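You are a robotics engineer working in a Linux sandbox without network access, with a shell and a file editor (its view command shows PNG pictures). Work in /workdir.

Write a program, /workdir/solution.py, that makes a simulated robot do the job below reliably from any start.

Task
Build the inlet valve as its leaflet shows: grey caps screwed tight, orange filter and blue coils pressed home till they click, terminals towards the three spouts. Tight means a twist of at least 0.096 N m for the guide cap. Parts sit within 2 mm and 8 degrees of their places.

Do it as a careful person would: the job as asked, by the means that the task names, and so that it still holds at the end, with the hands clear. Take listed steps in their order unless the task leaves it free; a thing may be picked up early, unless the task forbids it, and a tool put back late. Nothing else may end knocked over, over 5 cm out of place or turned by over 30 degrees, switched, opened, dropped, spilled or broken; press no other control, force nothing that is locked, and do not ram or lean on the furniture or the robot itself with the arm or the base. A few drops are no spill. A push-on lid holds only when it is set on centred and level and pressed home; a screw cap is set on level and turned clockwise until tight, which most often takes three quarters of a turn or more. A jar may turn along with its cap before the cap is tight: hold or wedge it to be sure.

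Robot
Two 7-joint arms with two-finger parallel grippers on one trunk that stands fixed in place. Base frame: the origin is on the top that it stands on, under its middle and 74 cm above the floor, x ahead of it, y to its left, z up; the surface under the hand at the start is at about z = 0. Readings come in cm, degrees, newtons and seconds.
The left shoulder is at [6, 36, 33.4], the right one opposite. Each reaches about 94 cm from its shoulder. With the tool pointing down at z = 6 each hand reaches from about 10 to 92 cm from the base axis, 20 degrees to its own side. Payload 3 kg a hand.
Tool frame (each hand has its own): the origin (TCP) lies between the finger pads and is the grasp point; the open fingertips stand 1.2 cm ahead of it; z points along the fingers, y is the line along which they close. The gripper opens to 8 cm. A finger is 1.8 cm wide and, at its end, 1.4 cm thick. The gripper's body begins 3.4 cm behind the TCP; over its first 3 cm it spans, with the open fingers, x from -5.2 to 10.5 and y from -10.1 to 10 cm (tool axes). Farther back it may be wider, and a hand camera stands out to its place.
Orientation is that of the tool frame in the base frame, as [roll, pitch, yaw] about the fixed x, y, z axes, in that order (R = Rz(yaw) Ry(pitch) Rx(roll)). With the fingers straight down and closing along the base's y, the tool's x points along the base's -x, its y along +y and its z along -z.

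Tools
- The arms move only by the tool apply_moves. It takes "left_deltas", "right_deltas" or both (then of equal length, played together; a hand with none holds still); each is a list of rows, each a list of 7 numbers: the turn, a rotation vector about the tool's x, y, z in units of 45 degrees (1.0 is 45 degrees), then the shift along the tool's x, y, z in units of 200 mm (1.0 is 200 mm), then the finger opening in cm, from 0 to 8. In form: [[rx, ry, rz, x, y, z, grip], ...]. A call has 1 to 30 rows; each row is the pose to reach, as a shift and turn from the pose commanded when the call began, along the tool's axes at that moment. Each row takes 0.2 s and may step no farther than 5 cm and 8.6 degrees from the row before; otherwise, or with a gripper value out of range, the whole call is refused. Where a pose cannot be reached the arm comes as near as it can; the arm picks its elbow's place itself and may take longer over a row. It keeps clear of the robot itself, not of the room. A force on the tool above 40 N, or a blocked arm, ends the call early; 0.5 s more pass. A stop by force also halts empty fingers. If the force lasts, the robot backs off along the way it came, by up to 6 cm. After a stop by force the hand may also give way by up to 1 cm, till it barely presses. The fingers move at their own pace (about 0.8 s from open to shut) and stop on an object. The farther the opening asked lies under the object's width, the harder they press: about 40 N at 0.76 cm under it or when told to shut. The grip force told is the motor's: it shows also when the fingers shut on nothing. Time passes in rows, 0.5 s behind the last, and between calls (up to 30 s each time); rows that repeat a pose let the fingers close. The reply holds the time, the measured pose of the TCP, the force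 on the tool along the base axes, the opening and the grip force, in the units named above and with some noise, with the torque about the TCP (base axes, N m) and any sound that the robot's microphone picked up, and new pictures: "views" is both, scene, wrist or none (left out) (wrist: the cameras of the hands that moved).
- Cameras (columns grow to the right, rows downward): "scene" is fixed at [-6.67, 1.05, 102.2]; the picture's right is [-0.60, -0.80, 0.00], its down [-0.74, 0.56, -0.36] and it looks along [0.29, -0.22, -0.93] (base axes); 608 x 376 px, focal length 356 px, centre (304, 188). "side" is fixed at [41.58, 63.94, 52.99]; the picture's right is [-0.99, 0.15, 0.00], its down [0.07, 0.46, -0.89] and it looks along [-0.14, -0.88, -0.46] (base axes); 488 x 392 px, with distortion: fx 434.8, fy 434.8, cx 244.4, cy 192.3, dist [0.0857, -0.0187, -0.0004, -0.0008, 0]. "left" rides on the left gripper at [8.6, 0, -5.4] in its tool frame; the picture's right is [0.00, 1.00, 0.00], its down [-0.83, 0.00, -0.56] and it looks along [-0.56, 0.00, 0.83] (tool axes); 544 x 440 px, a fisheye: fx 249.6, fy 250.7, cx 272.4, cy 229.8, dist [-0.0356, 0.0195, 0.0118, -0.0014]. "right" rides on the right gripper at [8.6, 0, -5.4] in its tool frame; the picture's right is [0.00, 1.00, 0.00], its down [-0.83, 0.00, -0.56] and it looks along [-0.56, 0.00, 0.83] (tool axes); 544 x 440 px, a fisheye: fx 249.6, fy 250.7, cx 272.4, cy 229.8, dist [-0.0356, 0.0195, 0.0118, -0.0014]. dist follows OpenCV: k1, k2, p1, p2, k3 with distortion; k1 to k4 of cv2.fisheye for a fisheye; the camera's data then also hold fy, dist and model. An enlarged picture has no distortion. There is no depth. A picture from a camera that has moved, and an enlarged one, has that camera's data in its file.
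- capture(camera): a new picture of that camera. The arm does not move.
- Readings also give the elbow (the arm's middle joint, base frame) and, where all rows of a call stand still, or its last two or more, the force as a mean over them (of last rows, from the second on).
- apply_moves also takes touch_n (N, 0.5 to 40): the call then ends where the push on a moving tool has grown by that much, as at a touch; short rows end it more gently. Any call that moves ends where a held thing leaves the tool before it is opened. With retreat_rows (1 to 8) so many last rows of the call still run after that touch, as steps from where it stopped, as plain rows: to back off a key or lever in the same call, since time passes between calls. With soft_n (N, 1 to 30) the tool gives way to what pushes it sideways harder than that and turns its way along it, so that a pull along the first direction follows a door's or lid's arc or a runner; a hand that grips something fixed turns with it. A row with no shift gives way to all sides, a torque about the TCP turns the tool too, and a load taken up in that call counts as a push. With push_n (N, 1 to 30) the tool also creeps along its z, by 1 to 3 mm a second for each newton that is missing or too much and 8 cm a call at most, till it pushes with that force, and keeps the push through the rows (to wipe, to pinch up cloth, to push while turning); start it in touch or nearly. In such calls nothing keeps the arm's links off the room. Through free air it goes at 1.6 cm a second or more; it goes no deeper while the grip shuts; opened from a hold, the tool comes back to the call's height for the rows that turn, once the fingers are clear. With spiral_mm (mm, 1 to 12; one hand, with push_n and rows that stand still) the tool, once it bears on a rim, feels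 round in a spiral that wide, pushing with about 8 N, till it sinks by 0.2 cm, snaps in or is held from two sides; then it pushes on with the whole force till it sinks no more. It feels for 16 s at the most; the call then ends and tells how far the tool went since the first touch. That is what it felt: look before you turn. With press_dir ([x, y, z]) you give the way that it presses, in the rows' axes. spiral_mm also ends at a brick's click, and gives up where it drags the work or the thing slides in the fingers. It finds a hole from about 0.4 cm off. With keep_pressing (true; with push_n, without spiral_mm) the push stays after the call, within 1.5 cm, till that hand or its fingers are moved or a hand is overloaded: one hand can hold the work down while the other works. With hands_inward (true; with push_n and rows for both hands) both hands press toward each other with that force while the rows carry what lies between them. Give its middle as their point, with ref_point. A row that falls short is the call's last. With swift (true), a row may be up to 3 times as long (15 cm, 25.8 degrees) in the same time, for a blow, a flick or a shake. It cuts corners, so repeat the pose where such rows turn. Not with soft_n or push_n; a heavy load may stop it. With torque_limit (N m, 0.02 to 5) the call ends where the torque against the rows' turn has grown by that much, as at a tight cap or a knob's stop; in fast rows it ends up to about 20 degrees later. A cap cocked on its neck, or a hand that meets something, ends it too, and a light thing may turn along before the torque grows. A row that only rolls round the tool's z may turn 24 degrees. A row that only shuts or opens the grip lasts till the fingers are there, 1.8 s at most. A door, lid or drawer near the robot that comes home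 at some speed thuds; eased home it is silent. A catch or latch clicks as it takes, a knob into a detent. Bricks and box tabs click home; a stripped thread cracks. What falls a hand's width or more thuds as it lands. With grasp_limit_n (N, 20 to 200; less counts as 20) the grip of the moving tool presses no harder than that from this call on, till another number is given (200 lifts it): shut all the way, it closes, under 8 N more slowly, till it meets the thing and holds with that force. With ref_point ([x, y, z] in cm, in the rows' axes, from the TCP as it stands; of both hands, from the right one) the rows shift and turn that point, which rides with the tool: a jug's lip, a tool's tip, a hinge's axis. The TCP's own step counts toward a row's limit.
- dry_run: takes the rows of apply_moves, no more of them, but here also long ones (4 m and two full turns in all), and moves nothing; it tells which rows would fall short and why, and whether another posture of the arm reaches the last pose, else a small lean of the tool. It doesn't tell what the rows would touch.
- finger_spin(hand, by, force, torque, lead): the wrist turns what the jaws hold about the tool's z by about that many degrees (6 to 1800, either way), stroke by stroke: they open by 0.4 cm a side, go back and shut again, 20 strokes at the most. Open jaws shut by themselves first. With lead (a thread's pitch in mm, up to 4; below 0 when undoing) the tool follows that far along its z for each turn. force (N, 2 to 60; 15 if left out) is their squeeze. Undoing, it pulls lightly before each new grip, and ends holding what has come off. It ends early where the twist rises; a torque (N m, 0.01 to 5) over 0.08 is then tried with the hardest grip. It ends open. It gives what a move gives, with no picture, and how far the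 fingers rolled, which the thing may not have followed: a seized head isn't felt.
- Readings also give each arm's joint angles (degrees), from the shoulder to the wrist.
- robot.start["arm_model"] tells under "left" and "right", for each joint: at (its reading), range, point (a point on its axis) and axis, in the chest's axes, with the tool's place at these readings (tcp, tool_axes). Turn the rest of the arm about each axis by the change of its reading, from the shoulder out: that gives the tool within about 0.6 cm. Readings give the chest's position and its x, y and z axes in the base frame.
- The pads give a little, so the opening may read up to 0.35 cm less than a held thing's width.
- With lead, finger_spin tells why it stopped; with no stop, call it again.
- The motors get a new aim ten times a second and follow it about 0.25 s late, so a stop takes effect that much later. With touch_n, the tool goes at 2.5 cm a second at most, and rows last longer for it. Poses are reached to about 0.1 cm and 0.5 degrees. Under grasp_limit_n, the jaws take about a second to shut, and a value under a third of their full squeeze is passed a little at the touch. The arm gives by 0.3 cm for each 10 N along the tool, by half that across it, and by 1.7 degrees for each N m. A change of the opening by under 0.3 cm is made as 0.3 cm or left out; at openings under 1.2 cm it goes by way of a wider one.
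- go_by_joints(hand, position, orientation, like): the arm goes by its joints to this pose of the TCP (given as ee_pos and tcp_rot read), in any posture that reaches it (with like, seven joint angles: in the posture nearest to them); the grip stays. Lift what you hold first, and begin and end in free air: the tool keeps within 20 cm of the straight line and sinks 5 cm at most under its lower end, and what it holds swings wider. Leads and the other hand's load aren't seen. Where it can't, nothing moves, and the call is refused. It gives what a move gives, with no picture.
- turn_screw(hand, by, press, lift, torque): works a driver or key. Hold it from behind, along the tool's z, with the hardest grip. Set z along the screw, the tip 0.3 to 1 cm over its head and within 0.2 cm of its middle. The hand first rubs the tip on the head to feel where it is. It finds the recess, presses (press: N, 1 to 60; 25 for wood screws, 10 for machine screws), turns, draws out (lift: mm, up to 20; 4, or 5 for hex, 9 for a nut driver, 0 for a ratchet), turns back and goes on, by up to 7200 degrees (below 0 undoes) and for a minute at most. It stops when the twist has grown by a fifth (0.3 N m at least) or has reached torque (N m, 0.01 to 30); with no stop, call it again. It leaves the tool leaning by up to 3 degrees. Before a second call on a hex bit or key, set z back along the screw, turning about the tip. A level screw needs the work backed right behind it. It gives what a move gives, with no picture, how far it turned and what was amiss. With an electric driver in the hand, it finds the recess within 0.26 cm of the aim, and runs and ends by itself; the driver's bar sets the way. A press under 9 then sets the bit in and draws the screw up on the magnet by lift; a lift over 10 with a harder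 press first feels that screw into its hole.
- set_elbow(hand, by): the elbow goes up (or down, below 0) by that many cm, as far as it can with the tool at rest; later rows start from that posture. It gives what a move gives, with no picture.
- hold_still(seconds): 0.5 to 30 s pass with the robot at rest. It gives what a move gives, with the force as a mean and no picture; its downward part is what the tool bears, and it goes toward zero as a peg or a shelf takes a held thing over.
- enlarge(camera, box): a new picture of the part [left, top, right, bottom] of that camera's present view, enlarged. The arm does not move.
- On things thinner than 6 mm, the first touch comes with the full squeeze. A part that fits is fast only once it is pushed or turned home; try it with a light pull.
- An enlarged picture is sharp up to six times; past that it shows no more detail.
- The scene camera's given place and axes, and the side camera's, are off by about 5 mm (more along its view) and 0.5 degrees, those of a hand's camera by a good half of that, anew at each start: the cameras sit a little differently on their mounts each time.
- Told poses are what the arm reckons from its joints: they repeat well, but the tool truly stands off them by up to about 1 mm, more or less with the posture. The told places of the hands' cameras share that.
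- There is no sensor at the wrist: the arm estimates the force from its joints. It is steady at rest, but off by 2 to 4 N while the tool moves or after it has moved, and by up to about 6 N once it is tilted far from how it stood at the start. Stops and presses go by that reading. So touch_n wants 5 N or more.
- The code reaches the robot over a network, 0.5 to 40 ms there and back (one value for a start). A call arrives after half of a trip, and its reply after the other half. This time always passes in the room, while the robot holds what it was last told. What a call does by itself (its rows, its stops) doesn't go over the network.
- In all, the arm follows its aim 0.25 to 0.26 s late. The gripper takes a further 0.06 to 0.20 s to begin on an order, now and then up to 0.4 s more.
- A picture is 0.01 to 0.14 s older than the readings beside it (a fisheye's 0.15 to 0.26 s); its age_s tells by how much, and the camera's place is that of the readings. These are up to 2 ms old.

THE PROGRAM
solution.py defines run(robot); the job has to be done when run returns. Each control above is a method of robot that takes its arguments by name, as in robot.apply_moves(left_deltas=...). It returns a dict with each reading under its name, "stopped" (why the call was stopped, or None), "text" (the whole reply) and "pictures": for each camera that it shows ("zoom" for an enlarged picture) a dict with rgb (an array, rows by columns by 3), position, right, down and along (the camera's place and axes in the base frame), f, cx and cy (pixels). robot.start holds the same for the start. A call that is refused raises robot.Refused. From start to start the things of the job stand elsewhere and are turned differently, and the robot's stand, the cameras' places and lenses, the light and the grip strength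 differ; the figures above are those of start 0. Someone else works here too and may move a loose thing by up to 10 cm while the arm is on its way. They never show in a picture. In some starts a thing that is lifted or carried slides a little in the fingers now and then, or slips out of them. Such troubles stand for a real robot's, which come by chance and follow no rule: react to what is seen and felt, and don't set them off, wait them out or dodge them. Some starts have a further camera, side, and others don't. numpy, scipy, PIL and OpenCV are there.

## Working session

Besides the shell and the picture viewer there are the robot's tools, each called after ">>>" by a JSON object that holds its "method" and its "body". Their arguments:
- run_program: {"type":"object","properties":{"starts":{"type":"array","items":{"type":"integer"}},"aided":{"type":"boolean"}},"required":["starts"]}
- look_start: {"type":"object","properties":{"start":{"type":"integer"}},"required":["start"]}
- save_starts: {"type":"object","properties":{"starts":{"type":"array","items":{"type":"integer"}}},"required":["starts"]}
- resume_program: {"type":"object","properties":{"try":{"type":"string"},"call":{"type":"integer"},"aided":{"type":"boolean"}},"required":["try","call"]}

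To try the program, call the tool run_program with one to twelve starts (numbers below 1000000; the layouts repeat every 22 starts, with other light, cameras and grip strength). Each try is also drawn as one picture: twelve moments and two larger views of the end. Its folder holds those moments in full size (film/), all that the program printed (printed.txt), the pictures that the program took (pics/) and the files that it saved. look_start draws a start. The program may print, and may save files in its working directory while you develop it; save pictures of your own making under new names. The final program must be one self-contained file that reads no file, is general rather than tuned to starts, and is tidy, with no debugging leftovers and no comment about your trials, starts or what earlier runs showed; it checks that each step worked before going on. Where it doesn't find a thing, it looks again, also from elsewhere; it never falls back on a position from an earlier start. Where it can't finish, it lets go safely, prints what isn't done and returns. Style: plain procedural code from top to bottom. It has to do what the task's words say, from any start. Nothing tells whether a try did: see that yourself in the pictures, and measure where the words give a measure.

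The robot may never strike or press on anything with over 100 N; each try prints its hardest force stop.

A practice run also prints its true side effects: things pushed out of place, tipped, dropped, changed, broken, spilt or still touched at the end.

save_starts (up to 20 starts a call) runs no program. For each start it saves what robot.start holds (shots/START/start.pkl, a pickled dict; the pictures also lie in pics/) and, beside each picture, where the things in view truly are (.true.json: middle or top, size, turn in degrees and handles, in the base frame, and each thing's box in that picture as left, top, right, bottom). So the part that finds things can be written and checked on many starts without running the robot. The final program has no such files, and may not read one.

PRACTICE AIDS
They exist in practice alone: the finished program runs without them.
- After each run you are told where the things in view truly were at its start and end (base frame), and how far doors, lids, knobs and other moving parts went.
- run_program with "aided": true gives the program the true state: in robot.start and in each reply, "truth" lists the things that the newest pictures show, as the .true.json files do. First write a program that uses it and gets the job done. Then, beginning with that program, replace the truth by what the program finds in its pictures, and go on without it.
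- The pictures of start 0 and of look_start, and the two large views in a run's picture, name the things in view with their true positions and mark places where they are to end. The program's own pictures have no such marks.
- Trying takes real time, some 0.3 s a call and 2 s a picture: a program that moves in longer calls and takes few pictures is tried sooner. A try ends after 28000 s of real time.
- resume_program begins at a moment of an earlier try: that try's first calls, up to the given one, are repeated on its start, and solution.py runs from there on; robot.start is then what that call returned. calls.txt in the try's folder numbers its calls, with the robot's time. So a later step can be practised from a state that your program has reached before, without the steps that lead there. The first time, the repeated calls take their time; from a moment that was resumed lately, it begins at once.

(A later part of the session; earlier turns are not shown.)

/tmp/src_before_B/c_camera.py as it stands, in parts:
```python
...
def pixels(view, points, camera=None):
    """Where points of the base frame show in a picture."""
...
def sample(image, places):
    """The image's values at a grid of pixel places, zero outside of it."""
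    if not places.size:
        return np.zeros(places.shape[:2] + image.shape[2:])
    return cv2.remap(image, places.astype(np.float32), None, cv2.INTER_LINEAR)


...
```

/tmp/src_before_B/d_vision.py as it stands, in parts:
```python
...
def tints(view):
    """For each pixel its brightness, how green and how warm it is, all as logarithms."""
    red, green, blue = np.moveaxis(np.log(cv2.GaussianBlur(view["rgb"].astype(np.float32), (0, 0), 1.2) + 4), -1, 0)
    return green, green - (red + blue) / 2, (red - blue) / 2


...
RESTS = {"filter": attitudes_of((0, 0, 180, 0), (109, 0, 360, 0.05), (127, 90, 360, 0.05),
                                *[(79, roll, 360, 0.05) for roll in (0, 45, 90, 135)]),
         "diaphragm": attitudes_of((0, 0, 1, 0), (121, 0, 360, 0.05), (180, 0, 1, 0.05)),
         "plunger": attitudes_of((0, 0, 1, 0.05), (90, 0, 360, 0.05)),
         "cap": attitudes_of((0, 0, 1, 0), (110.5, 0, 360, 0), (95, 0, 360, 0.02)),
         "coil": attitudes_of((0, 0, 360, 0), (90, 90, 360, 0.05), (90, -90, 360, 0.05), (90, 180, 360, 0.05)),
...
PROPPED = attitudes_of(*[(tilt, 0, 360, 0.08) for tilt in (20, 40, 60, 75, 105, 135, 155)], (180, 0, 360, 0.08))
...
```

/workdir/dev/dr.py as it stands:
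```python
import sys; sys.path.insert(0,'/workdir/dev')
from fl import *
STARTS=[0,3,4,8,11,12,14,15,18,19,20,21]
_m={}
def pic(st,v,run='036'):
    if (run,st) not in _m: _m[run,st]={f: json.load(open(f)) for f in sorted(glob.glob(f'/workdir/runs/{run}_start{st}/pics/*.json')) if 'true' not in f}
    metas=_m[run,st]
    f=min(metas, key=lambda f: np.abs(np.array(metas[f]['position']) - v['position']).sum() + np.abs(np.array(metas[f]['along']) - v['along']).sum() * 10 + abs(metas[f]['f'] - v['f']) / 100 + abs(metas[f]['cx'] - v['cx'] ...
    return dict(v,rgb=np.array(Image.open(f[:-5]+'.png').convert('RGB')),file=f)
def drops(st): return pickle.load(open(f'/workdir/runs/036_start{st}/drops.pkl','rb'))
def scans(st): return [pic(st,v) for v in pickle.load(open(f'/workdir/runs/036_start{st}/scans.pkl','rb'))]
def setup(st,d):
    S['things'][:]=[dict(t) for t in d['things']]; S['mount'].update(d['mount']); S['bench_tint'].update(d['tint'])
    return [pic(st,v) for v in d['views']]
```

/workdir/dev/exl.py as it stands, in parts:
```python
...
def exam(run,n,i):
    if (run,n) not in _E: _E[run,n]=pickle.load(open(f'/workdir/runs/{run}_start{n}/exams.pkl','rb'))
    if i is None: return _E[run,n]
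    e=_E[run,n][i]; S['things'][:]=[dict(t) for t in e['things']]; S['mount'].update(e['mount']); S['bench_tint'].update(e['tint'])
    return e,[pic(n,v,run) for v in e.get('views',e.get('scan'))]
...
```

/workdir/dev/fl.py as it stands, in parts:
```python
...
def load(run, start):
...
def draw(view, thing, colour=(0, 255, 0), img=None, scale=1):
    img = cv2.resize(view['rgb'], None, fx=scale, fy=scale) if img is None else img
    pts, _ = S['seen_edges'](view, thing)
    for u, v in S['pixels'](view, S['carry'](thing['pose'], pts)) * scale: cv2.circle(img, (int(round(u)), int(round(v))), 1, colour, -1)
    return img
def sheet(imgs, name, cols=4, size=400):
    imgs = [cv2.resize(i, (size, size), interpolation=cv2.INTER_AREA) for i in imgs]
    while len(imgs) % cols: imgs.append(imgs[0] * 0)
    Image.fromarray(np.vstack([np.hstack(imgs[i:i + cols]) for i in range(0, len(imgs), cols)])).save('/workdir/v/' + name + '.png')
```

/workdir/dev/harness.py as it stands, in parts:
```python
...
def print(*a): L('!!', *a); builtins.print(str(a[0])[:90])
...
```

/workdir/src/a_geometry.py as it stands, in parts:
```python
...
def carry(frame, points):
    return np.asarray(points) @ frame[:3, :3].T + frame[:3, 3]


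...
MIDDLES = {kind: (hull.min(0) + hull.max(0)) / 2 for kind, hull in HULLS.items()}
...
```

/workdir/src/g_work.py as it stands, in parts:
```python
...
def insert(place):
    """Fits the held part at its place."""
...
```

```bash
cd /workdir && cat dev/exl.py dev/exset.py dev/fl.py; ls -la /tmp/exset.pkl; cat src/c_camera.py
```

```text
import sys; sys.path.insert(0,'/workdir/dev')
from dr import *
_E={}
def exam(run,n,i):
    if (run,n) not in _E: _E[run,n]=pickle.load(open(f'/workdir/runs/{run}_start{n}/exams.pkl','rb'))
    if i is None: return _E[run,n]
    e=_E[run,n][i]; S['things'][:]=[dict(t) for t in e['things']]; S['mount'].update(e['mount']); S['bench_tint'].update(e['tint'])
    return e,[pic(n,v,run) for v in e.get('views',e.get('scan'))]
if __name__=='__main__':
    ims=[]
    for a in sys.argv[2:]:
        e,V=exam(sys.argv[1],*map(int,a.split('/'))); ims+=[draw(v,e['result']) for v in V]
    sheet(ims,'a',4,340)
"""all examinations with labels -> /tmp/exset.pkl"""
import sys; sys.path.insert(0,'/workdir/dev')
from exl import *
K={'valve diaphragm':'diaphragm','valve plunger':'plunger','guide cap':'cap','valve coil':'coil','inlet filter':'filter'}
rows=[]
for d in sorted(glob.glob('/workdir/runs/0*/exams.pkl')):
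    run,n=d.split('/')[3].split('_start'); n=int(n)
    if run not in ('038','041'): continue
    cands=[]; log=open(d[:-9]+'log.txt').read()
    import re
    for i,e in enumerate(exam(run,n,None)):
        if 'scan' in e:
            line=re.search(r'^CAND\[%d\].*'%i,log,re.M).group(0)
            cands=[(float(s),np.array(p.split(),float)) for s,p in re.findall(r'(\d\.\d\d)\[([^\]]*)\]',line)]; continue
        kind=e['kind']; at=S['carry'](e['frames'][0],S['MIDDLES'][kind])
        known=[S['middle'](t) for t in e['things'] if t['kind']==kind]
        T=[t for t in e['truth'] or [] if K.get(t['name'])==kind and all(np.linalg.norm(np.array(t['centre'])-k)>0.9 for k in known)]
        T=[t for t in T if min(np.linalg.norm(np.array(t['centre'])-S['carry'](f,S['MIDDLES'][kind])) for f in e['frames'])<(1.3 if len(e['frames'])>1 else 0.7)]
        m=max([s for s,p in cands if np.linalg.norm(p-at[:2])<0.15] or [0]) if len(e['frames'])>1 else 0
        rows.append(dict(run=run,n=n,i=i,kind=kind,true=T[0] if T else None,match=m,share=e['result']['share'],hole=len(e['frames'])==1))
pickle.dump(rows,open('/tmp/exset.pkl','wb'))
for k in K.values():
    for lab in (1,0):
        R=[r for r in rows if r['kind']==k and bool(r['true'])==lab and (lab or r['run']=='041' and not r['hole'])]
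        print(k,lab,len(R),' '.join('%.2f/%.2f'%(r['match'],r['share']) for r in sorted(R,key=lambda r:r['share']*(1 if lab else -1))[:14]).replace('0.','.'))
"""load fits of a run; S = namespace of the source"""
import pickle, glob, json, sys, os, numpy as np, cv2
from PIL import Image
S = {}
exec(compile(''.join(open(f).read() for f in sorted(glob.glob('/workdir/src/*.py'))), 'src', 'exec'), S)
np.set_printoptions(precision=2, suppress=True, linewidth=200)
def load(run, start):
    d = f'/workdir/runs/{run}_start{start}/'
    recs = pickle.load(open(d + 'fits.pkl', 'rb'))
    metas = {f: json.load(open(f)) for f in sorted(glob.glob(d + 'pics/*.json')) if 'true' not in f}
    def pic(v):
        best = min(metas, key=lambda f: np.abs(np.array(metas[f]['position']) - v['position']).sum() + np.abs(np.array(metas[f]['along']) - v['along']).sum() * 10 + abs(metas[f]['f'] - v['f']) / 100 + abs(metas[f]['cx'] - v['cx']) / 100+ abs(metas[f]['cy'] - v['cy']) / 100)
        return dict(v, rgb=np.array(Image.open(best[:-5] + '.png').convert('RGB')), file=best)
    def get(i):
        r = dict(recs[i]); r['views'] = [pic(v) for v in r['views']]
        S['things'][:] = [dict(t) for t in r['things']]; S['mount'].update(r['mount']); S['bench_tint'].update(r['tint'])
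        return r
    return recs, get
def draw(view, thing, colour=(0, 255, 0), img=None, scale=1):
    img = cv2.resize(view['rgb'], None, fx=scale, fy=scale) if img is None else img
    pts, _ = S['seen_edges'](view, thing)
    for u, v in S['pixels'](view, S['carry'](thing['pose'], pts)) * scale: cv2.circle(img, (int(round(u)), int(round(v))), 1, colour, -1)
    return img
def sheet(imgs, name, cols=4, size=400):
    imgs = [cv2.resize(i, (size, size), interpolation=cv2.INTER_AREA) for i in imgs]
    while len(imgs) % cols: imgs.append(imgs[0] * 0)
    Image.fromarray(np.vstack([np.hstack(imgs[i:i + cols]) for i in range(0, len(imgs), cols)])).save('/workdir/v/' + name + '.png')
-rw-r--r-- 1 agent agent 39247 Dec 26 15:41 /tmp/exset.pkl


# ---------------------------------------------------------------- cameras

def view_of(picture, hand):
    """A hand camera's picture with the pose at which the camera is told to be."""
    told = pose(picture["position"], np.column_stack([picture[axis] for axis in ("right", "down", "along")]))
    return dict(picture, hand=hand, told=told, tool=tool(hand), opening=now[hand + "_opening"])


def camera_of(view):
    return view["told"] @ mount[view["hand"]]


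def pixels(view, points, camera=None):
    """Where points of the base frame show in a picture."""
    camera = camera_of(view) if camera is None else camera
    local = (points - camera[:3, 3]) @ camera[:3, :3]
    if view.get("model") == "fisheye":
        angle = np.minimum(np.arctan2(np.hypot(local[..., :1], local[..., 1:2]), local[..., 2:]), 1.5)
        flat = unit(local[..., :2]) * angle * np.polyval([*view["dist"][::-1], 1], angle ** 2)
    else:
        flat = local[..., :2] / np.maximum(local[..., 2:], 0.1)
    return flat * (view["f"], view.get("fy", view["f"])) + (view["cx"], view["cy"])


def sample(image, places):
    """The image's values at a grid of pixel places, zero outside of it."""
    if not places.size:
        return np.zeros(places.shape[:2] + image.shape[2:])
    return cv2.remap(image, places.astype(np.float32), None, cv2.INTER_LINEAR)


def let_settle():
    """Waits till a picture shows the arm at rest."""
    if not now["settled"]:
        command("hold_still", seconds=0.5)


def wide_view(hand):
    let_settle()
    view = view_of(command("capture", camera=hand)["pictures"][hand], hand)
    if hand not in bench_tint:
        learn_bench_tint(view)
    return view


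def close_view(hand, point, radius):
    """An enlarged picture of what lies within a radius of a point."""
    let_settle()
    lens = lenses[hand]
    camera = tool(hand) @ inv(lens["tool"]) @ lens["told"] @ mount[hand]
    half = lens["f"] * np.arctan(radius / norm(point - camera[:3, 3]))
    size = np.array(lens["rgb"].shape[1::-1]) - 1.0
    centre = np.clip(pixels(lens, point, camera), half, size - half)
    return view_of(command("enlarge", camera=hand, box=[*map(float, centre - half), *map(float, centre + half)])
                   ["pictures"]["zoom"], hand)
```

```bash
cd /workdir && cat dev/harness.py dev/x5.py dev/e3.py
```

```text
# ================================================================ dev harness
import pickle, time, re, traceback, builtins
np.set_printoptions(precision=2, suppress=True, linewidth=200)
_log = open('log.txt', 'w'); _views = []; _calls = [0]; _t0 = time.time()
_KIND = {'valve diaphragm': 'diaphragm', 'valve plunger': 'plunger', 'guide cap': 'cap', 'valve coil': 'coil', 'inlet filter': 'filter'}
def L(*a): builtins.print(*a, file=_log, flush=True)
def print(*a): L('!!', *a); builtins.print(str(a[0])[:90])
def _truth(kind, at):
    c = [t for t in now.get('truth') or [] if _KIND.get(t['name']) == kind]
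    if not c: return ''
    t = min(c, key=lambda t: norm(np.array(t['centre']) - at)); return f"TRUE {t['centre']} tilt {t['tilt']} yaw {t['yaw']}"
_command = command
def command(name, **k):
    _calls[0] += 1
    try: r = _command(name, **k)
    except Trouble as e: L(f'  #{_calls[0]} REFUSED', str(e)[:250], np.round(k.get('like', []))); raise
    h = k.get('hand') or k.get('camera') or next((h for h in HANDS if h + '_deltas' in k), None)
    if name in ('apply_moves', 'go_by_joints', 'finger_spin'):
        o = {a: b for a, b in k.items() if not a.endswith('deltas') and a not in ('hand', 'position', 'orientation', 'like')}
        extra = [l.split('; the commanded')[0].replace('the force on the tool changed by as much as was asked', 'TOUCH') for l in r['text'].split('\n') if l.strip() and not re.match(r'(left_|right_|time|chest|stops so far|about the tool|Picture|picture|left joints|right joints)', l)]
        d = f"dq {np.abs(joints_of(h) - k['like']).max():.0f}" if 'like' in k else f"n{len(k[h + '_deltas'])}" if name == 'apply_moves' else ''
        L(f"  #{_calls[0]} {r['time_s']:.0f}s {name[:2]} {h[0]} {d} {o or ''} {tool(h)[:3, 3]} q{joints_of(h).round().astype(int)} F{r[h + '_force']} op {r[h + '_opening']} {r[h + '_gripper_force']}", *[e[:330] for e in extra])
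    return r
_view_of = view_of
def view_of(p, hand):
    v = _view_of(p, hand); v['n'] = _calls[0]; return v
def _slim(v): return {k: x for k, x in v.items() if k in ('position','right','down','along','f','fy','cx','cy','dist','model','hand','told','tool','opening','n','aim','posture')}
_fit = fit
def fit(views, thing, leeways, **k):
    import sys; who = sys._getframe(2).f_code.co_name; p0 = thing['pose'].copy(); m0 = middle(thing)
    if who in ('best_fit', 'examine'): return _fit(views, thing, leeways, **k)
    rec = dict(who=who, views=[_slim(v) for v in views], kind=thing['kind'], start=p0, things=[dict(t) for t in things if t is not thing], mount=dict(mount), tint=dict(bench_tint), truth=now.get('truth'), leeways=leeways, k=k)
    s = _fit(views, thing, leeways, **k); rec.update(end=thing['pose'].copy(), share=s); _views.append(rec)
    A = k.get('axes', np.eye(3))
    L(f" fit[{len(_views) - 1}] {who} {thing['kind']} share {s:.2f} at {middle(thing)} tilt {tilt_of(thing):.1f} moved {(middle(thing) - m0) @ A} {spin_of(thing['pose'] @ inv(p0)) @ A}", _truth(thing['kind'], middle(thing)) if who != 'find' else '')
    return s
_best_fit = best_fit
def best_fit(view, thing, shifts, leeways, **k):
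    import sys; who = sys._getframe(1).f_code.co_name; p0 = thing['pose'].copy(); m0 = middle(thing)
    rec = dict(who=who, views=[_slim(view)], kind=thing['kind'], start=p0, things=[dict(t) for t in things if t is not thing], mount=dict(mount), tint=dict(bench_tint), truth=now.get('truth'), leeways=leeways, k=k, shifts=shifts)
    s, p = _best_fit(view, thing, shifts, leeways, **k); rec.update(end=p, share=s); _views.append(rec)
    A = k.get('axes', np.eye(3)); t = dict(thing, pose=p)
    L(f" fit[{len(_views) - 1}] {who} {thing['kind']} share {s:.2f} at {middle(t)} tilt {tilt_of(t):.1f} moved {(middle(t) - m0) @ A} {spin_of(p @ inv(p0)) @ A}", _truth(thing['kind'], middle(t)))
    return s, p
_search = search
def search(view, kind, place, radius):
    import sys; who = sys._getframe(2).f_code.co_name
    s, f = _search(view, kind, place, radius)
    if who == 'look_at': L(f" search {who[:7]} {kind} {s:.2f} {carry(f, MIDDLES[kind])} off {norm((carry(f, MIDDLES[kind]) - place)[:2]):.2f} tilt {angle_between(f[:3, 2], Z):.0f}")
    return s, f
_take = take
def take(p):
    L(f"TAKE {p['kind']} {p['hand']} at {middle(p['part'])} hold {p.get('hold', 'R')} {p.get('manner', (0, round(p['width'], 1)))[1]} {p.get('manner', ())[3:]} lean {np.degrees(np.arcsin(-p['goal'][2, 0])):.0f} fits {p['fits']} cost {p['cost']:.1f} open {p['opening']:.1f} way {len(p['way'])} h{p['way'][-2][2, 3]:.0f} #{_calls[0]} real {time.time() - _t0:.0f}"); _take(p)
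_plan_put_down = plan_put_down
def plan_put_down():
    a = _plan_put_down()
    if a: L(f"PUT {held['kind']} at {np.array(a['spot'])} lean {np.degrees(np.arcsin(-a['goal'][2, 0])):.0f} tilt {angle_between((a['goal'] @ held['inside'])[:3, 2], Z):.0f} cost {a['cost']:.1f} goal z {a['goal'][2, 3]:.2f} #{_calls[0]}")
    return a
_insert = insert
def insert(place): L('INSERT', place, f'#{_calls[0]}'); _insert(place)
_press_home = press_home
def press_home(hand, goal, *a):
    L(' goal', goal[:3, 3]); r = _press_home(hand, goal, *a); L(' LEFT', held['kind'], tool(hand)[:3, 3] - goal[:3, 3], r); return r
_choose_builder = choose_builder
def choose_builder():
    _choose_builder(); bench['BUILT'] = 1; pickle.dump([{k: x for k, x in v.items() if k != 'colours'} for v in bench['survey']], open('survey.pkl', 'wb')); L('BUILDER', usable, {h: (mount[h][:3, 3], spin_of(mount[h])) for h in HANDS}, bench['side wall'], bench['far wall'], len(things), f'real {time.time() - _t0:.0f}')
    pickle.dump((things, dict({k: v for k, v in bench.items() if k not in ('views', 'distance', 'survey')}, real=1, usable=usable, views=[_slim(v) for v in bench['views']], mount=mount, tint=bench_tint)), open('stock.pkl', 'wb'))
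_exams = []; _seen = []
_two_views = two_views
def two_views(*a):
    v = _two_views(*a); _seen[:] = v or []; return v
_examine = examine
def examine(kind, frames):
    _seen.clear(); t0 = time.process_time(); p = _examine(kind, frames)
    if p is None: L('EXAM none', carry(frames[0], MIDDLES[kind]), _truth(kind, frames[0][:3, 3])); return p
    _exams.append(dict(kind=kind, frames=frames, views=[_slim(v) for v in _seen], things=[dict(t) for t in things], mount=dict(mount), tint=dict(bench_tint), truth=now.get('truth'), result=dict(p)))
    L(f"EXAM[{len(_exams) - 1}] {kind} n{len(frames)} share {p['share']:.2f} at {middle(p)} tilt {tilt_of(p):.0f} {p.get('propped')}", _truth(kind, middle(p)), f'{time.process_time() - t0:.0f}s'); return p
_likely_matches = likely_matches
def likely_matches(kind, views):
    m = _likely_matches(kind, views)
    if 'BUILT' in bench:
        _exams.append(dict(kind=kind, scan=[_slim(v) for v in views], things=[dict(t) for t in things], mount=dict(mount), tint=dict(bench_tint), truth=now.get('truth')))
        L(f"CAND[{len(_exams) - 1}] {kind} {len(m)}", *[f"{s:.2f}{carry(f, MIDDLES[kind])[:2].round(1)}" for s, f, v in m[:6]], [t['centre'] for t in now.get('truth') or [] if _KIND.get(t['name']) == kind and not any(norm(np.array(t['centre']) - middle(k)) < 0.9 for k in all_of(kind))])
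    return m
_states = {}
_STATE = ('things', 'bench', 'mount', 'bench_tint', 'asked', 'held', 'usable', 'refused', 'fitting_costs', 'unfinished', 'given_up')
_next_step = next_step
def next_step(place):
    st = {k: globals()[k] for k in _STATE}; st['bench'] = {k: v for k, v in bench.items() if k not in ('views', 'distance', 'survey')}
    _states[_calls[0]] = pickle.dumps(st); L(f'STEP #{_calls[0]}'); _next_step(place)
import resource
_cpu = {}
def _timed(name):
    f = globals()[name]
    def g(*a, **k):
        t = time.process_time()
        try: return f(*a, **k)
        finally: _cpu[name] = _cpu.get(name, 0) + time.process_time() - t
    globals()[name] = g
for _n in ('take_stock', 'plan_put_down', 'plan_fetch', 'plan_direct', 'plan_fitting', 'route', 'fit', 'search', 'draw_map', 'command'): _timed(_n)
RESUME = None
_run = run
def _resume(r):
    global robot
    robot = r; folder, call = RESUME
    states, lens = pickle.load(open(f'/workdir/runs/{folder}/states.pkl', 'rb'))
    for k, v in pickle.loads(states[call]).items(): globals()[k].extend(v) if isinstance(v, list) else globals()[k].update(v)
    lenses.update(lens); now.update(r.start, settled=False); _calls[0] = call; bench['views'] = []; bench['survey'] = pickle.load(open(f'/workdir/runs/{folder}/survey.pkl', 'rb')); pickle.dump(bench['survey'], open('survey.pkl', 'wb')); draw_map([])
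    build(); clear_hands()
def run(r):
    try: _resume(r) if RESUME else _run(r)
    except Exception: L(traceback.format_exc()); builtins.print(traceback.format_exc()[-300:])
    pickle.dump((_states, lenses), open('states.pkl', 'wb')); pickle.dump(_views, open('fits.pkl', 'wb')); pickle.dump(_exams, open('exams.pkl', 'wb')); L(f"END {now['time_s']:.0f}s real {time.time() - _t0:.0f} cpu {time.process_time():.0f} rss {resource.getrusage(0).ru_maxrss >> 10}", {k: round(v) for k, v in _cpu.items()})


# ---- skip the survey: begin from a saved stock (dev only)
def _from_stock(r):
    global robot
    robot = r; now.update(r.start, settled=True)
    for hand in HANDS:
        asked[hand], mount[hand] = 8.0, np.eye(4); lenses[hand] = view_of(r.start["pictures"][hand], hand)
    true = np.array([t['centre'][:2] for t in r.start['truth'] if _KIND.get(t['name']) in ('coil', 'cap', 'diaphragm')])
    def miss(n):
        a, b = pickle.load(open(f'/workdir/dev/stock{n}.pkl', 'rb'))
        return cdist(true, [middle(t)[:2] for t in a]).min(1).mean()
    n = min(range(22), key=miss); a, b = pickle.load(open(f'/workdir/dev/stock{n}.pkl', 'rb')); L('LAYOUT', n, miss(n)); bench['layout'] = n
    things[:] = [dict(t, propped=t['kind'] == 'plunger') for t in a]; bench.update(b); mount.update(b['mount']); bench_tint.update(b['tint']); usable[:] = b['usable']
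    bench['views'] = []; bench['survey'] = []; bench['BUILT'] = 1
    for hand in HANDS: rise(hand, 38)
    draw_map([])
def _run(r):
    _from_stock(r); experiment()


# ---- drops as the real ones come, and the recovery from them (dev only)
_BUDGET = 1500; _arm = {}
_command4 = command
def command(name, **k):
    h = held.get('hand')
    moving = h and (name == 'go_by_joints' and k['hand'] == h or name == 'apply_moves' and np.abs(np.array(k.get(h + '_deltas', [[0] * 7]))[:, :6]).max() > 0.02)
    if moving and _arm.get('count'):
        _arm['count'] -= 1
        if not _arm['count']:
            L('SLIP', held['kind'], carry(tool(h) @ held['inside'], MIDDLES[held['kind']]))
            set_opening(h, held['width'] + 1.5); r = set_opening(h, 0.0); r['stopped'] = now['stopped'] = 'stopped: the held thing left the tool'
            return r
    return _command4(name, **k)
def _carry_on(place):
    act = plan_fitting(held['hand'], held, place, things) if held['fits'] else plan_put_down()
    travel(held['hand'], act['posture']); _arm['count'] = 1; move(held['hand'], raised(tool(held['hand']), -1))
def _step(kind, place, others):
    if held: set_down(); return
    if len(all_of(kind)) < COUNTS[kind]: look_for(kind)
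    due = [p for p in loose(kind) if not any(p is o for o in others)]
    plan = plan_direct(due, place)
    if plan and kind != 'plunger': _arm['done'] = due[0]; return
    plan = plan or plan_to_free(due)
    if plan is None:
        for part in due: forget(part); bench['last seen'] = middle(part)
        _arm['stuck'] = _arm.get('stuck', 0) + 1
        raise Trouble(f'there is no way to take a {kind}')
    take(plan)
def experiment():
    n = bench['layout']; rng = np.random.default_rng(n + _SEED)
    bench['survey'] = pickle.load(open(f'/workdir/runs/038_start{n}/survey.pkl', 'rb'))
    order = ['plunger', 'diaphragm', 'plunger', 'cap', 'coil', 'plunger', 'filter', 'diaphragm']; lost = set()
    for i in range(30):
        kind = order[(i + n) % 8]; place = next(p for p in PLACES if p[0] == kind)
        if time.time() - _t0 > _BUDGET: break
        if kind in lost: continue
        parts = [p for p in loose(kind) if not p.get('moves')] or loose(kind)
        plan = plan_direct(parts, place) or plan_fetch(parts)
        if not plan or plan['cost'] > 16: continue
        others = [p for p in loose(kind) if p is not plan['part']]
        _arm.clear(); _arm['count'] = int(rng.choice([2, 3, 3, 3, 4, 4, 5]))
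        worked(take, plan)
        if held: worked(_carry_on, place)
        if _arm['count']: _arm['count'] = 0; continue
        t0 = now['time_s']
        for _ in range(12):
            if held and held['fits']: worked(set_down); _arm['done'] = 1
            if 'done' in _arm or kind in given_up or _arm.get('stuck', 0) > 1 or time.time() - _t0 > _BUDGET + 500: break
            worked(_step, kind, place, others)
        L('!! RESULT', kind, 'done' in _arm, f"{now['time_s'] - t0:.0f}s")
        if 'done' not in _arm: lost.add(kind)
        if held: worked(set_down)
        if held: break
    clear_hands()
_SEED = 100
```

```bash
cd /workdir && cat > /tmp/pl.py <<'EOF'
import sys; sys.path.insert(0,'/workdir/dev')
from exl import *
rows=pickle.load(open('/tmp/exset.pkl','rb'))
R=[r for r in rows if r['kind']=='plunger' and r['true']]
ims=[]
for r in R:
    e,V=exam(r['run'],r['n'],r['i']); p=e['result']
    t=r['true']
    print(r['run'],r['n'],r['i'],'m %.2f s %.2f'%(r['match'],r['share']),S['middle'](p),'axis',p['pose'][:3,2],t['centre'],t['tilt'],t['yaw'],[k for k in t if k not in('centre','tilt','yaw','name')])
    ims.append(draw(V[0],p))
sheet(ims,'a',6,260)
print(sum(1 for r in rows if r['kind']=='plunger' and not r['true']))
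EOF
python /tmp/pl.py
```

```text
038 11 9 m 0.00 s 0.63 [ 30.87 -18.02   5.32] axis [ 0.08 -0.08  0.99] [31.0, -18.3, 5.2] 0 -5.0 ['size', 'foot_top_z']
038 12 6 m 0.00 s 0.81 [29.38 -1.19  2.01] axis [ 0. -0.  1.] [29.5, -1.0, 1.9] 0 97.0 ['size', 'foot_top_z']
038 14 2 m 0.83 s 0.74 [ 26.05 -26.81   1.29] axis [0.53 0.85 0.07] [26.2, -26.8, 1.3] 89 149.0 ['size', 'foot_top_z']
038 14 6 m 0.71 s 0.54 [ 17.11 -10.15   0.38] axis [0.86 0.51 0.03] [17.1, -10.0, 0.3] 90 120.0 ['size', 'foot_top_z']
038 15 8 m 0.79 s 0.69 [ 35.64 -38.61   1.39] axis [ 1.   -0.01 -0.01] [35.7, -38.6, 1.4] 90 -90.0 ['size', 'foot_top_z']
038 15 11 m 0.76 s 0.54 [ 26.54 -21.07   1.04] axis [ 0.98 -0.04 -0.19] [26.5, -21.0, 1.5] 89 -90.0 ['size', 'foot_top_z']
038 18 8 m 0.00 s 0.80 [ 30.98 -18.24   5.06] axis [ 0. -0.  1.] [31.0, -18.3, 5.2] 0 94.0 ['size', 'foot_top_z']
038 4 4 m 0.73 s 0.69 [33.7  -1.7   1.31] axis [-0.02 -1.   -0.  ] [33.6, -1.7, 1.5] 90 -179.0 ['size', 'foot_top_z']
038 8 9 m 0.71 s 0.71 [ 45.25 -37.71   0.43] axis [0.11 0.99 0.06] [45.3, -37.8, 0.4] 90 174.0 ['size', 'foot_top_z']
041 0 1 m 0.77 s 0.63 [ 35.05 -22.43   0.32] axis [-0.27 -0.96  0.  ] [34.9, -22.4, 0.4] 90 -18.0 ['size', 'foot_top_z']
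041 0 3 m 0.77 s 0.71 [ 35.09 -22.47   0.32] axis [-0.34 -0.94 -0.  ] [34.9, -22.4, 0.4] 90 -18.0 ['size', 'foot_top_z']
041 11 14 m 0.86 s 0.48 [ 34.06 -27.73   1.78] axis [-0.18  0.92  0.34] [34.1, -27.8, 1.4] 90 -169.0 ['size', 'foot_top_z']
041 12 2 m 0.00 s 0.81 [29.46 -1.07  1.92] axis [-0. -0.  1.] [29.5, -1.0, 1.9] 0 90.0 ['size', 'foot_top_z']
041 12 8 m 0.89 s 0.77 [ 35.15 -29.23   1.34] axis [ 0.62 -0.78  0.  ] [35.2, -29.1, 1.4] 90 -141.0 ['size', 'foot_top_z']
041 12 11 m 0.67 s 0.52 [ 42.85 -22.85   0.34] axis [ 0.97 -0.23 -0.  ] [43.0, -22.6, 0.4] 90 75.0 ['size', 'foot_top_z']
041 12 14 m 0.75 s 0.35 [ 43.33 -21.89   1.6 ] axis [ 0.  0. -1.] [43.0, -22.6, 0.4] 90 75.0 ['size', 'foot_top_z']
041 12 34 m 0.65 s 0.28 [ 42.86 -22.69   0.52] axis [ 0.93 -0.26 -0.26] [43.0, -22.6, 0.4] 90 75.0 ['size', 'foot_top_z']
041 12 37 m 0.75 s 0.23 [ 43.39 -21.96   1.6 ] axis [ 0.  0. -1.] [43.0, -22.6, 0.4] 90 75.0 ['size', 'foot_top_z']
041 14 6 m 0.78 s 0.73 [31.93 -7.9   0.33] axis [-0.11  0.99 -0.  ] [31.9, -7.9, 0.4] 90 -174.0 ['size', 'foot_top_z']
041 14 9 m 0.00 s 0.82 [25.17 -0.97  2.  ] axis [0. 0. 1.] [25.3, -1.0, 1.9] 0 90.0 ['size', 'foot_top_z']
041 14 26 m 0.87 s 0.76 [ 33.64 -26.21   1.35] axis [-0.8  0.6 -0. ] [33.7, -26.2, 1.4] 90 53.0 ['size', 'foot_top_z']
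041 15 4 m 0.81 s 0.65 [ 37.22 -21.16   0.33] axis [1.   0.01 0.  ] [37.3, -21.2, 0.4] 90 91.0 ['size', 'foot_top_z']
041 15 7 m 0.00 s 0.79 [ 29.54 -20.93   1.74] axis [ 0. -0.  1.] [29.5, -21.0, 1.9] 0 91.0 ['size', 'foot_top_z']
041 15 12 m 0.73 s 0.56 [ 24.48 -21.89   1.52] axis [ 0.05 -1.    0.  ] [24.5, -21.9, 1.5] 89 3.0 ['size', 'foot_top_z']
041 18 2 m 0.70 s 0.62 [35.4  -5.35  0.33] axis [-0.63 -0.78 -0.  ] [35.4, -5.4, 0.4] 90 143.0 ['size', 'foot_top_z']
041 18 4 m 0.72 s 0.68 [43.32  9.07  0.33] axis [ 0.27 -0.96  0.  ] [43.3, 9.0, 0.4] 90 -164.0 ['size', 'foot_top_z']
041 18 8 m 0.86 s 0.79 [ 35.84 -28.71   1.35] axis [ 0.71 -0.7   0.  ] [35.8, -28.7, 1.4] 90 46.0 ['size', 'foot_top_z']
041 19 17 m 0.63 s 0.48 [ 18.63 -14.42   1.55] axis [-0.26  0.56  0.79] [18.6, -14.6, 0.4] 90 30.0 ['size', 'foot_top_z']
041 19 49 m 0.64 s 0.71 [ 18.55 -14.58   0.32] axis [ 0.47 -0.88  0.  ] [18.6, -14.6, 0.4] 90 30.0 ['size', 'foot_top_z']
041 20 3 m 0.82 s 0.76 [ 46.27 -29.08   0.34] axis [ 0.05 -1.    0.  ] [46.2, -28.6, 0.4] 90 1.0 ['size', 'foot_top_z']
041 20 5 m 0.79 s 0.60 [ 44.06 -28.45   0.33] axis [-0.5   0.87 -0.  ] [44.0, -28.5, 0.4] 90 -151.0 ['size', 'foot_top_z']
041 20 11 m 0.89 s 0.75 [ 34.78 -26.76   1.35] axis [-0.52  0.85 -0.  ] [34.8, -26.8, 1.4] 90 -149.0 ['size', 'foot_top_z']
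041 21 0 m 0.00 s 0.79 [28.63  4.05  1.97] axis [-0. -0.  1.] [28.7, 4.1, 1.9] 0 76.0 ['size', 'foot_top_z']
041 21 7 m 0.00 s 0.80 [24.35  4.05  2.02] axis [ 0. -0.  1.] [24.5, 4.0, 1.9] 0 90.0 ['size', 'foot_top_z']
041 21 11 m 0.72 s 0.65 [24.44 -5.79  0.34] axis [ 0.81 -0.58  0.  ] [24.5, -5.8, 0.4] 90 55.0 ['size', 'foot_top_z']
041 3 15 m 0.00 s 0.80 [ 33.75 -11.     2.02] axis [0. 0. 1.] [33.7, -11.0, 1.9] 0 90.0 ['size', 'foot_top_z']
041 3 18 m 0.72 s 0.45 [ 25.79 -11.24   1.74] axis [ 0.04  0.93 -0.36] [25.9, -11.8, 1.5] 90 -1.0 ['size', 'foot_top_z']
041 4 5 m 0.74 s 0.69 [ 50.23 -24.17   0.33] axis [-0.3   0.95  0.  ] [50.2, -24.3, 0.4] 90 -163.0 ['size', 'foot_top_z']
041 4 7 m 0.81 s 0.73 [ 50.25 -24.16   0.33] axis [-0.3   0.95  0.  ] [50.2, -24.3, 0.4] 90 -163.0 ['size', 'foot_top_z']
041 8 0 m 0.00 s 0.85 [ 33.59 -20.85   1.82] axis [ 0. -0.  1.] [33.7, -21.0, 1.9] 0 89.0 ['size', 'foot_top_z']
041 8 6 m 0.78 s 0.70 [ 33.94 -35.84   1.35] axis [ 0.97 -0.25 -0.  ] [34.0, -36.0, 1.4] 90 -104.0 ['size', 'foot_top_z']
182
```

View /workdir/v/a.png

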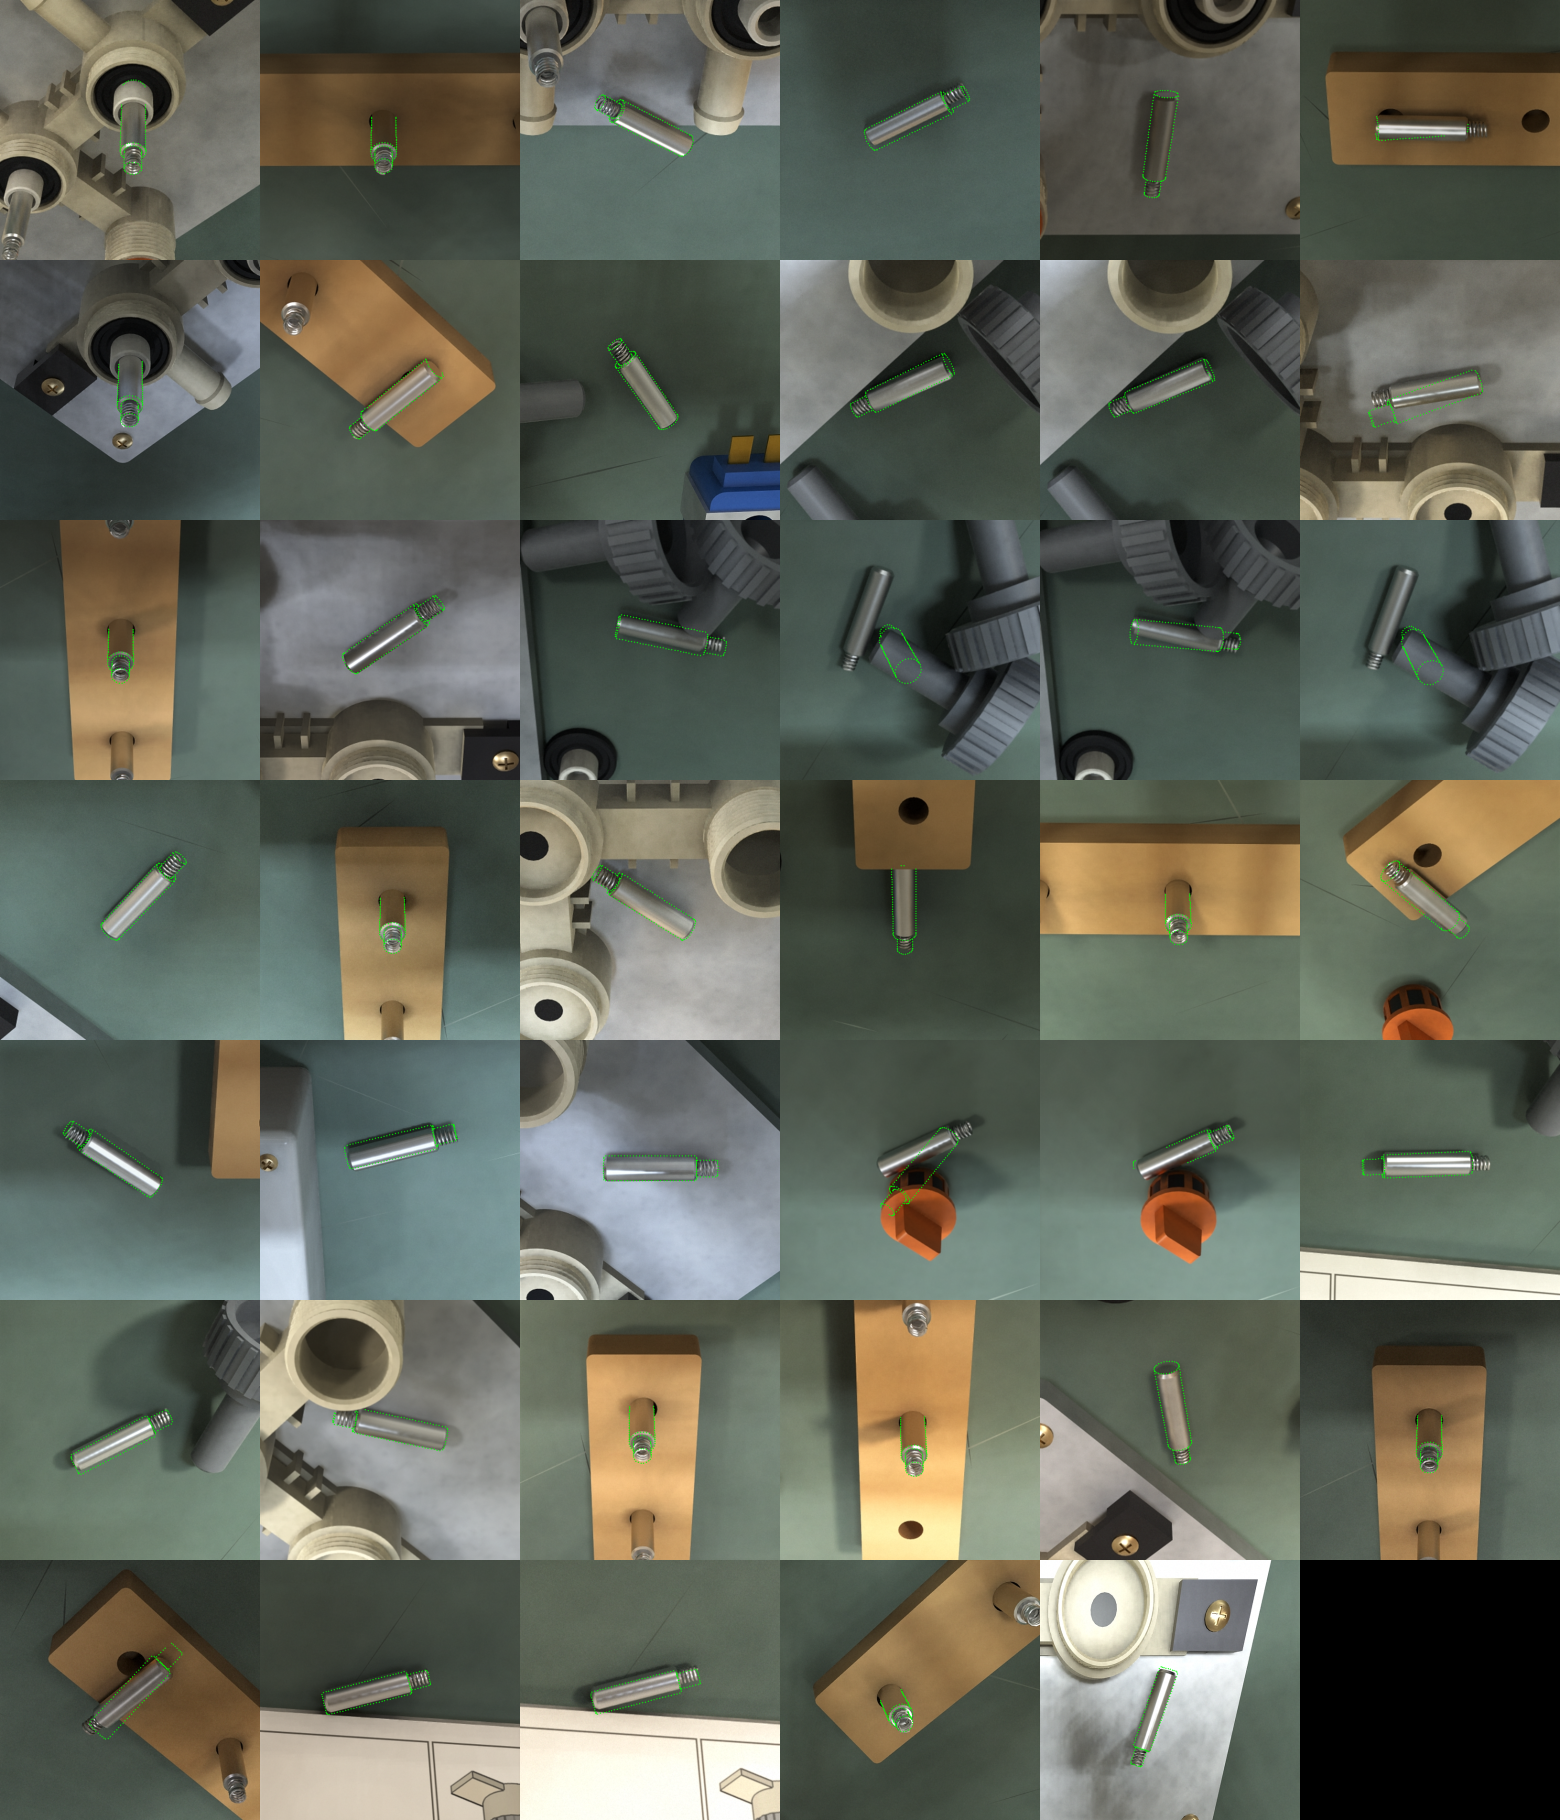

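```bash
cd /workdir && cat > /tmp/pl2.py <<'EOF'
import sys; sys.path.insert(0,'/workdir/dev')
from exl import *
import time
globals().update({k:S[k] for k in 'carry pixels sample tints Z X Y fit middle doubt_about seen_edges pose turn inv MIDDLES matches RESTS PROPPED poses_like'.split()})
def ribbing(view, frame):
    line = pixels(view, carry(frame, np.outer(np.arange(0.3, 3.15, 0.03), Z)))
    steps = np.abs(np.diff(sample(tints(view)[0], line[None])[0]))
    return np.median(steps[-16:]), np.median(steps[:-24]), np.mean(steps[:-24])
rows=pickle.load(open('/tmp/exset.pkl','rb'))
R=[r for r in rows if r['kind']=='plunger' and (r['true'] or r['run']=='041' and r['share']>0.4)]
for r in sorted(R,key=lambda r:not r['true']):
    e,V=exam(r['run'],r['n'],r['i']); p=e['result']
    print(bool(r['true']),r['run'],r['n'],r['i'],'m %.2f s %.2f'%(r['match'],r['share']),'tilt %.0f'%S['tilt_of'](p),*[np.round(ribbing(v,p['pose']),3)*100 for v in V], V[0]['rgb'].shape)
EOF
python /tmp/pl2.py
```

```text
True 038 11 9 m 0.00 s 0.63 tilt 6 [10.5  0.7  3. ] [1.2 1.4 1.9] (544, 544, 3)
True 038 12 6 m 0.00 s 0.81 tilt 0 [3.4 0.4 3. ] [1.6 1.1 1.3] (544, 544, 3)
True 038 14 2 m 0.83 s 0.74 tilt 86 [7.2 0.4 0.6] [17.   0.6  0.7] (544, 544, 3)
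True 038 14 6 m 0.71 s 0.54 tilt 88 [23.4  0.4  0.5] [31.1  0.4  0.5] (544, 544, 3)
True 038 15 8 m 0.79 s 0.69 tilt 91 [8.5 0.4 0.4] [8.9 0.5 0.5] (544, 544, 3)
True 038 15 11 m 0.76 s 0.54 tilt 101 [11.5  1.5  1.9] [24.2  0.8  1. ] (544, 544, 3)
True 038 18 8 m 0.00 s 0.80 tilt 0 [16.2  0.8  1.9] [0. 0. 0.] (544, 544, 3)
True 038 4 4 m 0.73 s 0.69 tilt 90 [11.   0.3  0.4] [12.3  0.3  0.3] (544, 544, 3)
True 038 8 9 m 0.71 s 0.71 tilt 86 [46.   0.4  0.7] [47.8  0.6  0.7] (544, 544, 3)
True 041 0 1 m 0.77 s 0.63 tilt 90 [19.3  0.6  0.7] [18.5  0.9  1.7] (544, 544, 3)
True 041 0 3 m 0.77 s 0.71 tilt 90 [15.7  0.6  0.6] [20.8  0.3  0.4] (544, 544, 3)
True 041 11 14 m 0.86 s 0.48 tilt 70 [0.9 2.2 2.8] [17.4  0.5  0.6] (544, 544, 3)
True 041 12 2 m 0.00 s 0.81 tilt 0 [10.1  0.4  2.6] [0.  0.  0.1] (544, 544, 3)
True 041 12 8 m 0.89 s 0.77 tilt 90 [21.9  0.4  0.5] [9.3 0.1 0.1] (544, 544, 3)
True 041 12 11 m 0.67 s 0.52 tilt 90 [23.6  0.8  1.1] [17.9  0.4  0.4] (544, 544, 3)
True 041 12 14 m 0.75 s 0.35 tilt 180 [2.1 0.4 0.4] [2.4 0.6 0.8] (544, 544, 3)
True 041 12 34 m 0.65 s 0.28 tilt 105 [19.4  1.3  1.4] [13.2  0.4  0.5] (544, 544, 3)
True 041 12 37 m 0.75 s 0.23 tilt 180 [1.7 0.3 0.4] [2.5 0.5 0.7] (544, 544, 3)
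True 041 14 6 m 0.78 s 0.73 tilt 90 [27.6  0.3  0.5] [23.5  0.3  0.4] (544, 544, 3)
True 041 14 9 m 0.00 s 0.82 tilt 0 [11.6  0.7  3.9] [0.  0.2 0.3] (544, 544, 3)
True 041 14 26 m 0.87 s 0.76 tilt 90 [31.2  0.5  0.6] [8.9 0.4 0.6] (544, 544, 3)
True 041 15 4 m 0.81 s 0.65 tilt 90 [16.3  0.2  0.6] [18.6  0.2  0.2] (544, 544, 3)
True 041 15 7 m 0.00 s 0.79 tilt 0 [10.5  0.3  2. ] [0.8 1.2 1.6] (544, 544, 3)
True 041 15 12 m 0.73 s 0.56 tilt 90 [0.6 0.5 5.7] [0.7 0.4 4.1] (544, 544, 3)
True 041 18 2 m 0.70 s 0.62 tilt 90 [25.   0.1  0.3] [14.7  0.5  0.6] (544, 544, 3)
True 041 18 4 m 0.72 s 0.68 tilt 90 [20.6  0.3  0.4] [15.7  0.5  0.6] (544, 544, 3)
True 041 18 8 m 0.86 s 0.79 tilt 90 [16.7  0.5  0.5] [10.5  0.2  0.3] (544, 544, 3)
True 041 19 17 m 0.63 s 0.48 tilt 38 [0.4 4.8 7.3] [0.1 0.2 0.2] (544, 544, 3)
True 041 19 49 m 0.64 s 0.71 tilt 90 [18.   0.5  0.7] [17.6  0.6  0.6] (544, 544, 3)
True 041 20 3 m 0.82 s 0.76 tilt 90 [1.4 0.5 0.7] [1.2 0.3 0.4] (544, 544, 3)
True 041 20 5 m 0.79 s 0.60 tilt 90 [25.7  0.6  0.8] [31.8  0.3  0.4] (544, 544, 3)
True 041 20 11 m 0.89 s 0.75 tilt 90 [20.3  0.2  0.3] [9.  0.6 0.7] (544, 544, 3)
True 041 21 0 m 0.00 s 0.79 tilt 0 [12.8  0.5  2.3] [0. 0. 0.] (544, 544, 3)
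True 041 21 7 m 0.00 s 0.80 tilt 0 [9.3 0.5 3.8] [0.  0.6 0.8] (544, 544, 3)
True 041 21 11 m 0.72 s 0.65 tilt 90 [6.5 0.3 0.6] [26.4  0.2  0.4] (544, 544, 3)
True 041 3 15 m 0.00 s 0.80 tilt 0 [12.5  1.1  3.3] [0.  0.4 0.5] (544, 544, 3)
True 041 3 18 m 0.72 s 0.45 tilt 111 [2.1 1.5 1.9] [3.2 0.8 0.9] (544, 544, 3)
True 041 4 5 m 0.74 s 0.69 tilt 90 [29.2  1.6  1.8] [19.4  0.3  0.5] (544, 544, 3)
True 041 4 7 m 0.81 s 0.73 tilt 90 [16.1  0.7  0.7] [18.   0.5  0.5] (544, 544, 3)
True 041 8 0 m 0.00 s 0.85 tilt 0 [5.5 0.6 2.2] [6.4 0.2 2.4] (544, 544, 3)
True 041 8 6 m 0.78 s 0.70 tilt 90 [8.1 0.2 0.3] [17.7  0.4  0.5] (544, 544, 3)
False 041 11 16 m 0.00 s 0.50 tilt 101 [1.7 1.4 7.9] [2.3 0.9 5.6] (544, 544, 3)
False 041 11 20 m 0.60 s 0.52 tilt 90 [0.1 0.2 0.2] [0.2 0.2 0.2] (544, 544, 3)
False 041 11 29 m 0.71 s 0.54 tilt 90 [6.7 0.2 0.2] [0.2 0.2 0.2] (544, 544, 3)
False 041 11 31 m 0.73 s 0.53 tilt 90 [0.3 0.1 0.2] [0.1 0.1 0.2] (544, 544, 3)
False 041 11 32 m 0.70 s 0.53 tilt 90 [0.6 0.2 0.3] [0.8 0.3 0.4] (544, 544, 3)
False 041 11 36 m 0.75 s 0.53 tilt 90 [0.1 0.1 0.2] [0.2 0.2 0.2] (544, 544, 3)
False 041 11 37 m 0.75 s 0.82 tilt 179 [0.3 0.4 2.8] [0. 0. 0.] (544, 544, 3)
False 041 12 12 m 0.62 s 0.45 tilt 98 [0.6 0.4 0.5] [0.6 0.8 7.9] (544, 544, 3)
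False 041 12 27 m 0.70 s 0.58 tilt 90 [0.5 0.8 1. ] [0.5 0.4 0.5] (544, 544, 3)
False 041 12 52 m 0.70 s 0.60 tilt 90 [0.8 0.8 1.1] [1.1 0.4 0.4] (544, 544, 3)
False 041 15 13 m 0.71 s 0.44 tilt 174 [0.1 0.7 4.7] [0.4 1.5 3.2] (544, 544, 3)
False 041 15 21 m 0.57 s 0.52 tilt 100 [3.8 0.6 0.7] [4.  1.  1.2] (544, 544, 3)
False 041 15 28 m 0.75 s 0.41 tilt 90 [0.2 0.2 0.2] [0.1 0.2 0.2] (544, 544, 3)
False 041 19 18 m 0.63 s 0.45 tilt 90 [0.4 0.9 0.9] [5.5 0.2 0.3] (544, 544, 3)
False 041 19 22 m 0.56 s 0.52 tilt 66 [0.7 0.8 2. ] [0.9 1.7 8.1] (544, 544, 3)
False 041 19 28 m 0.72 s 0.51 tilt 90 [0.4 0.2 0.3] [0.2 0.2 0.2] (544, 544, 3)
False 041 19 29 m 0.71 s 0.53 tilt 90 [0.7 0.4 0.4] [0.5 0.4 0.5] (544, 544, 3)
False 041 19 30 m 0.71 s 0.54 tilt 90 [0.1 0.4 0.4] [0.5 0.4 0.5] (544, 544, 3)
False 041 19 32 m 0.72 s 0.48 tilt 90 [0.5 0.4 1.5] [0.4 0.3 0.4] (544, 544, 3)
False 041 19 33 m 0.72 s 0.50 tilt 90 [0.4 0.4 0.5] [0.5 0.5 0.6] (544, 544, 3)
False 041 19 34 m 0.70 s 0.51 tilt 90 [0.2 0.4 0.5] [0.3 0.4 0.5] (544, 544, 3)
False 041 19 37 m 0.74 s 0.51 tilt 90 [0.4 0.3 0.4] [0.2 0.3 0.4] (544, 544, 3)
False 041 19 39 m 0.71 s 0.50 tilt 90 [0.3 0.2 0.4] [0.3 0.4 0.4] (544, 544, 3)
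False 041 19 47 m 0.55 s 0.52 tilt 62 [1.  0.9 3.5] [1.1 1.1 7. ] (544, 544, 3)
False 041 3 32 m 0.70 s 0.40 tilt 90 [0.6 0.4 0.4] [0.3 0.4 0.5] (544, 544, 3)
False 041 3 34 m 0.71 s 0.46 tilt 90 [0.5 0.6 0.7] [0.4 0.7 0.8] (544, 544, 3)
False 041 3 39 m 0.74 s 0.54 tilt 90 [0.6 0.4 0.5] [1.5 0.4 0.5] (544, 544, 3)
```

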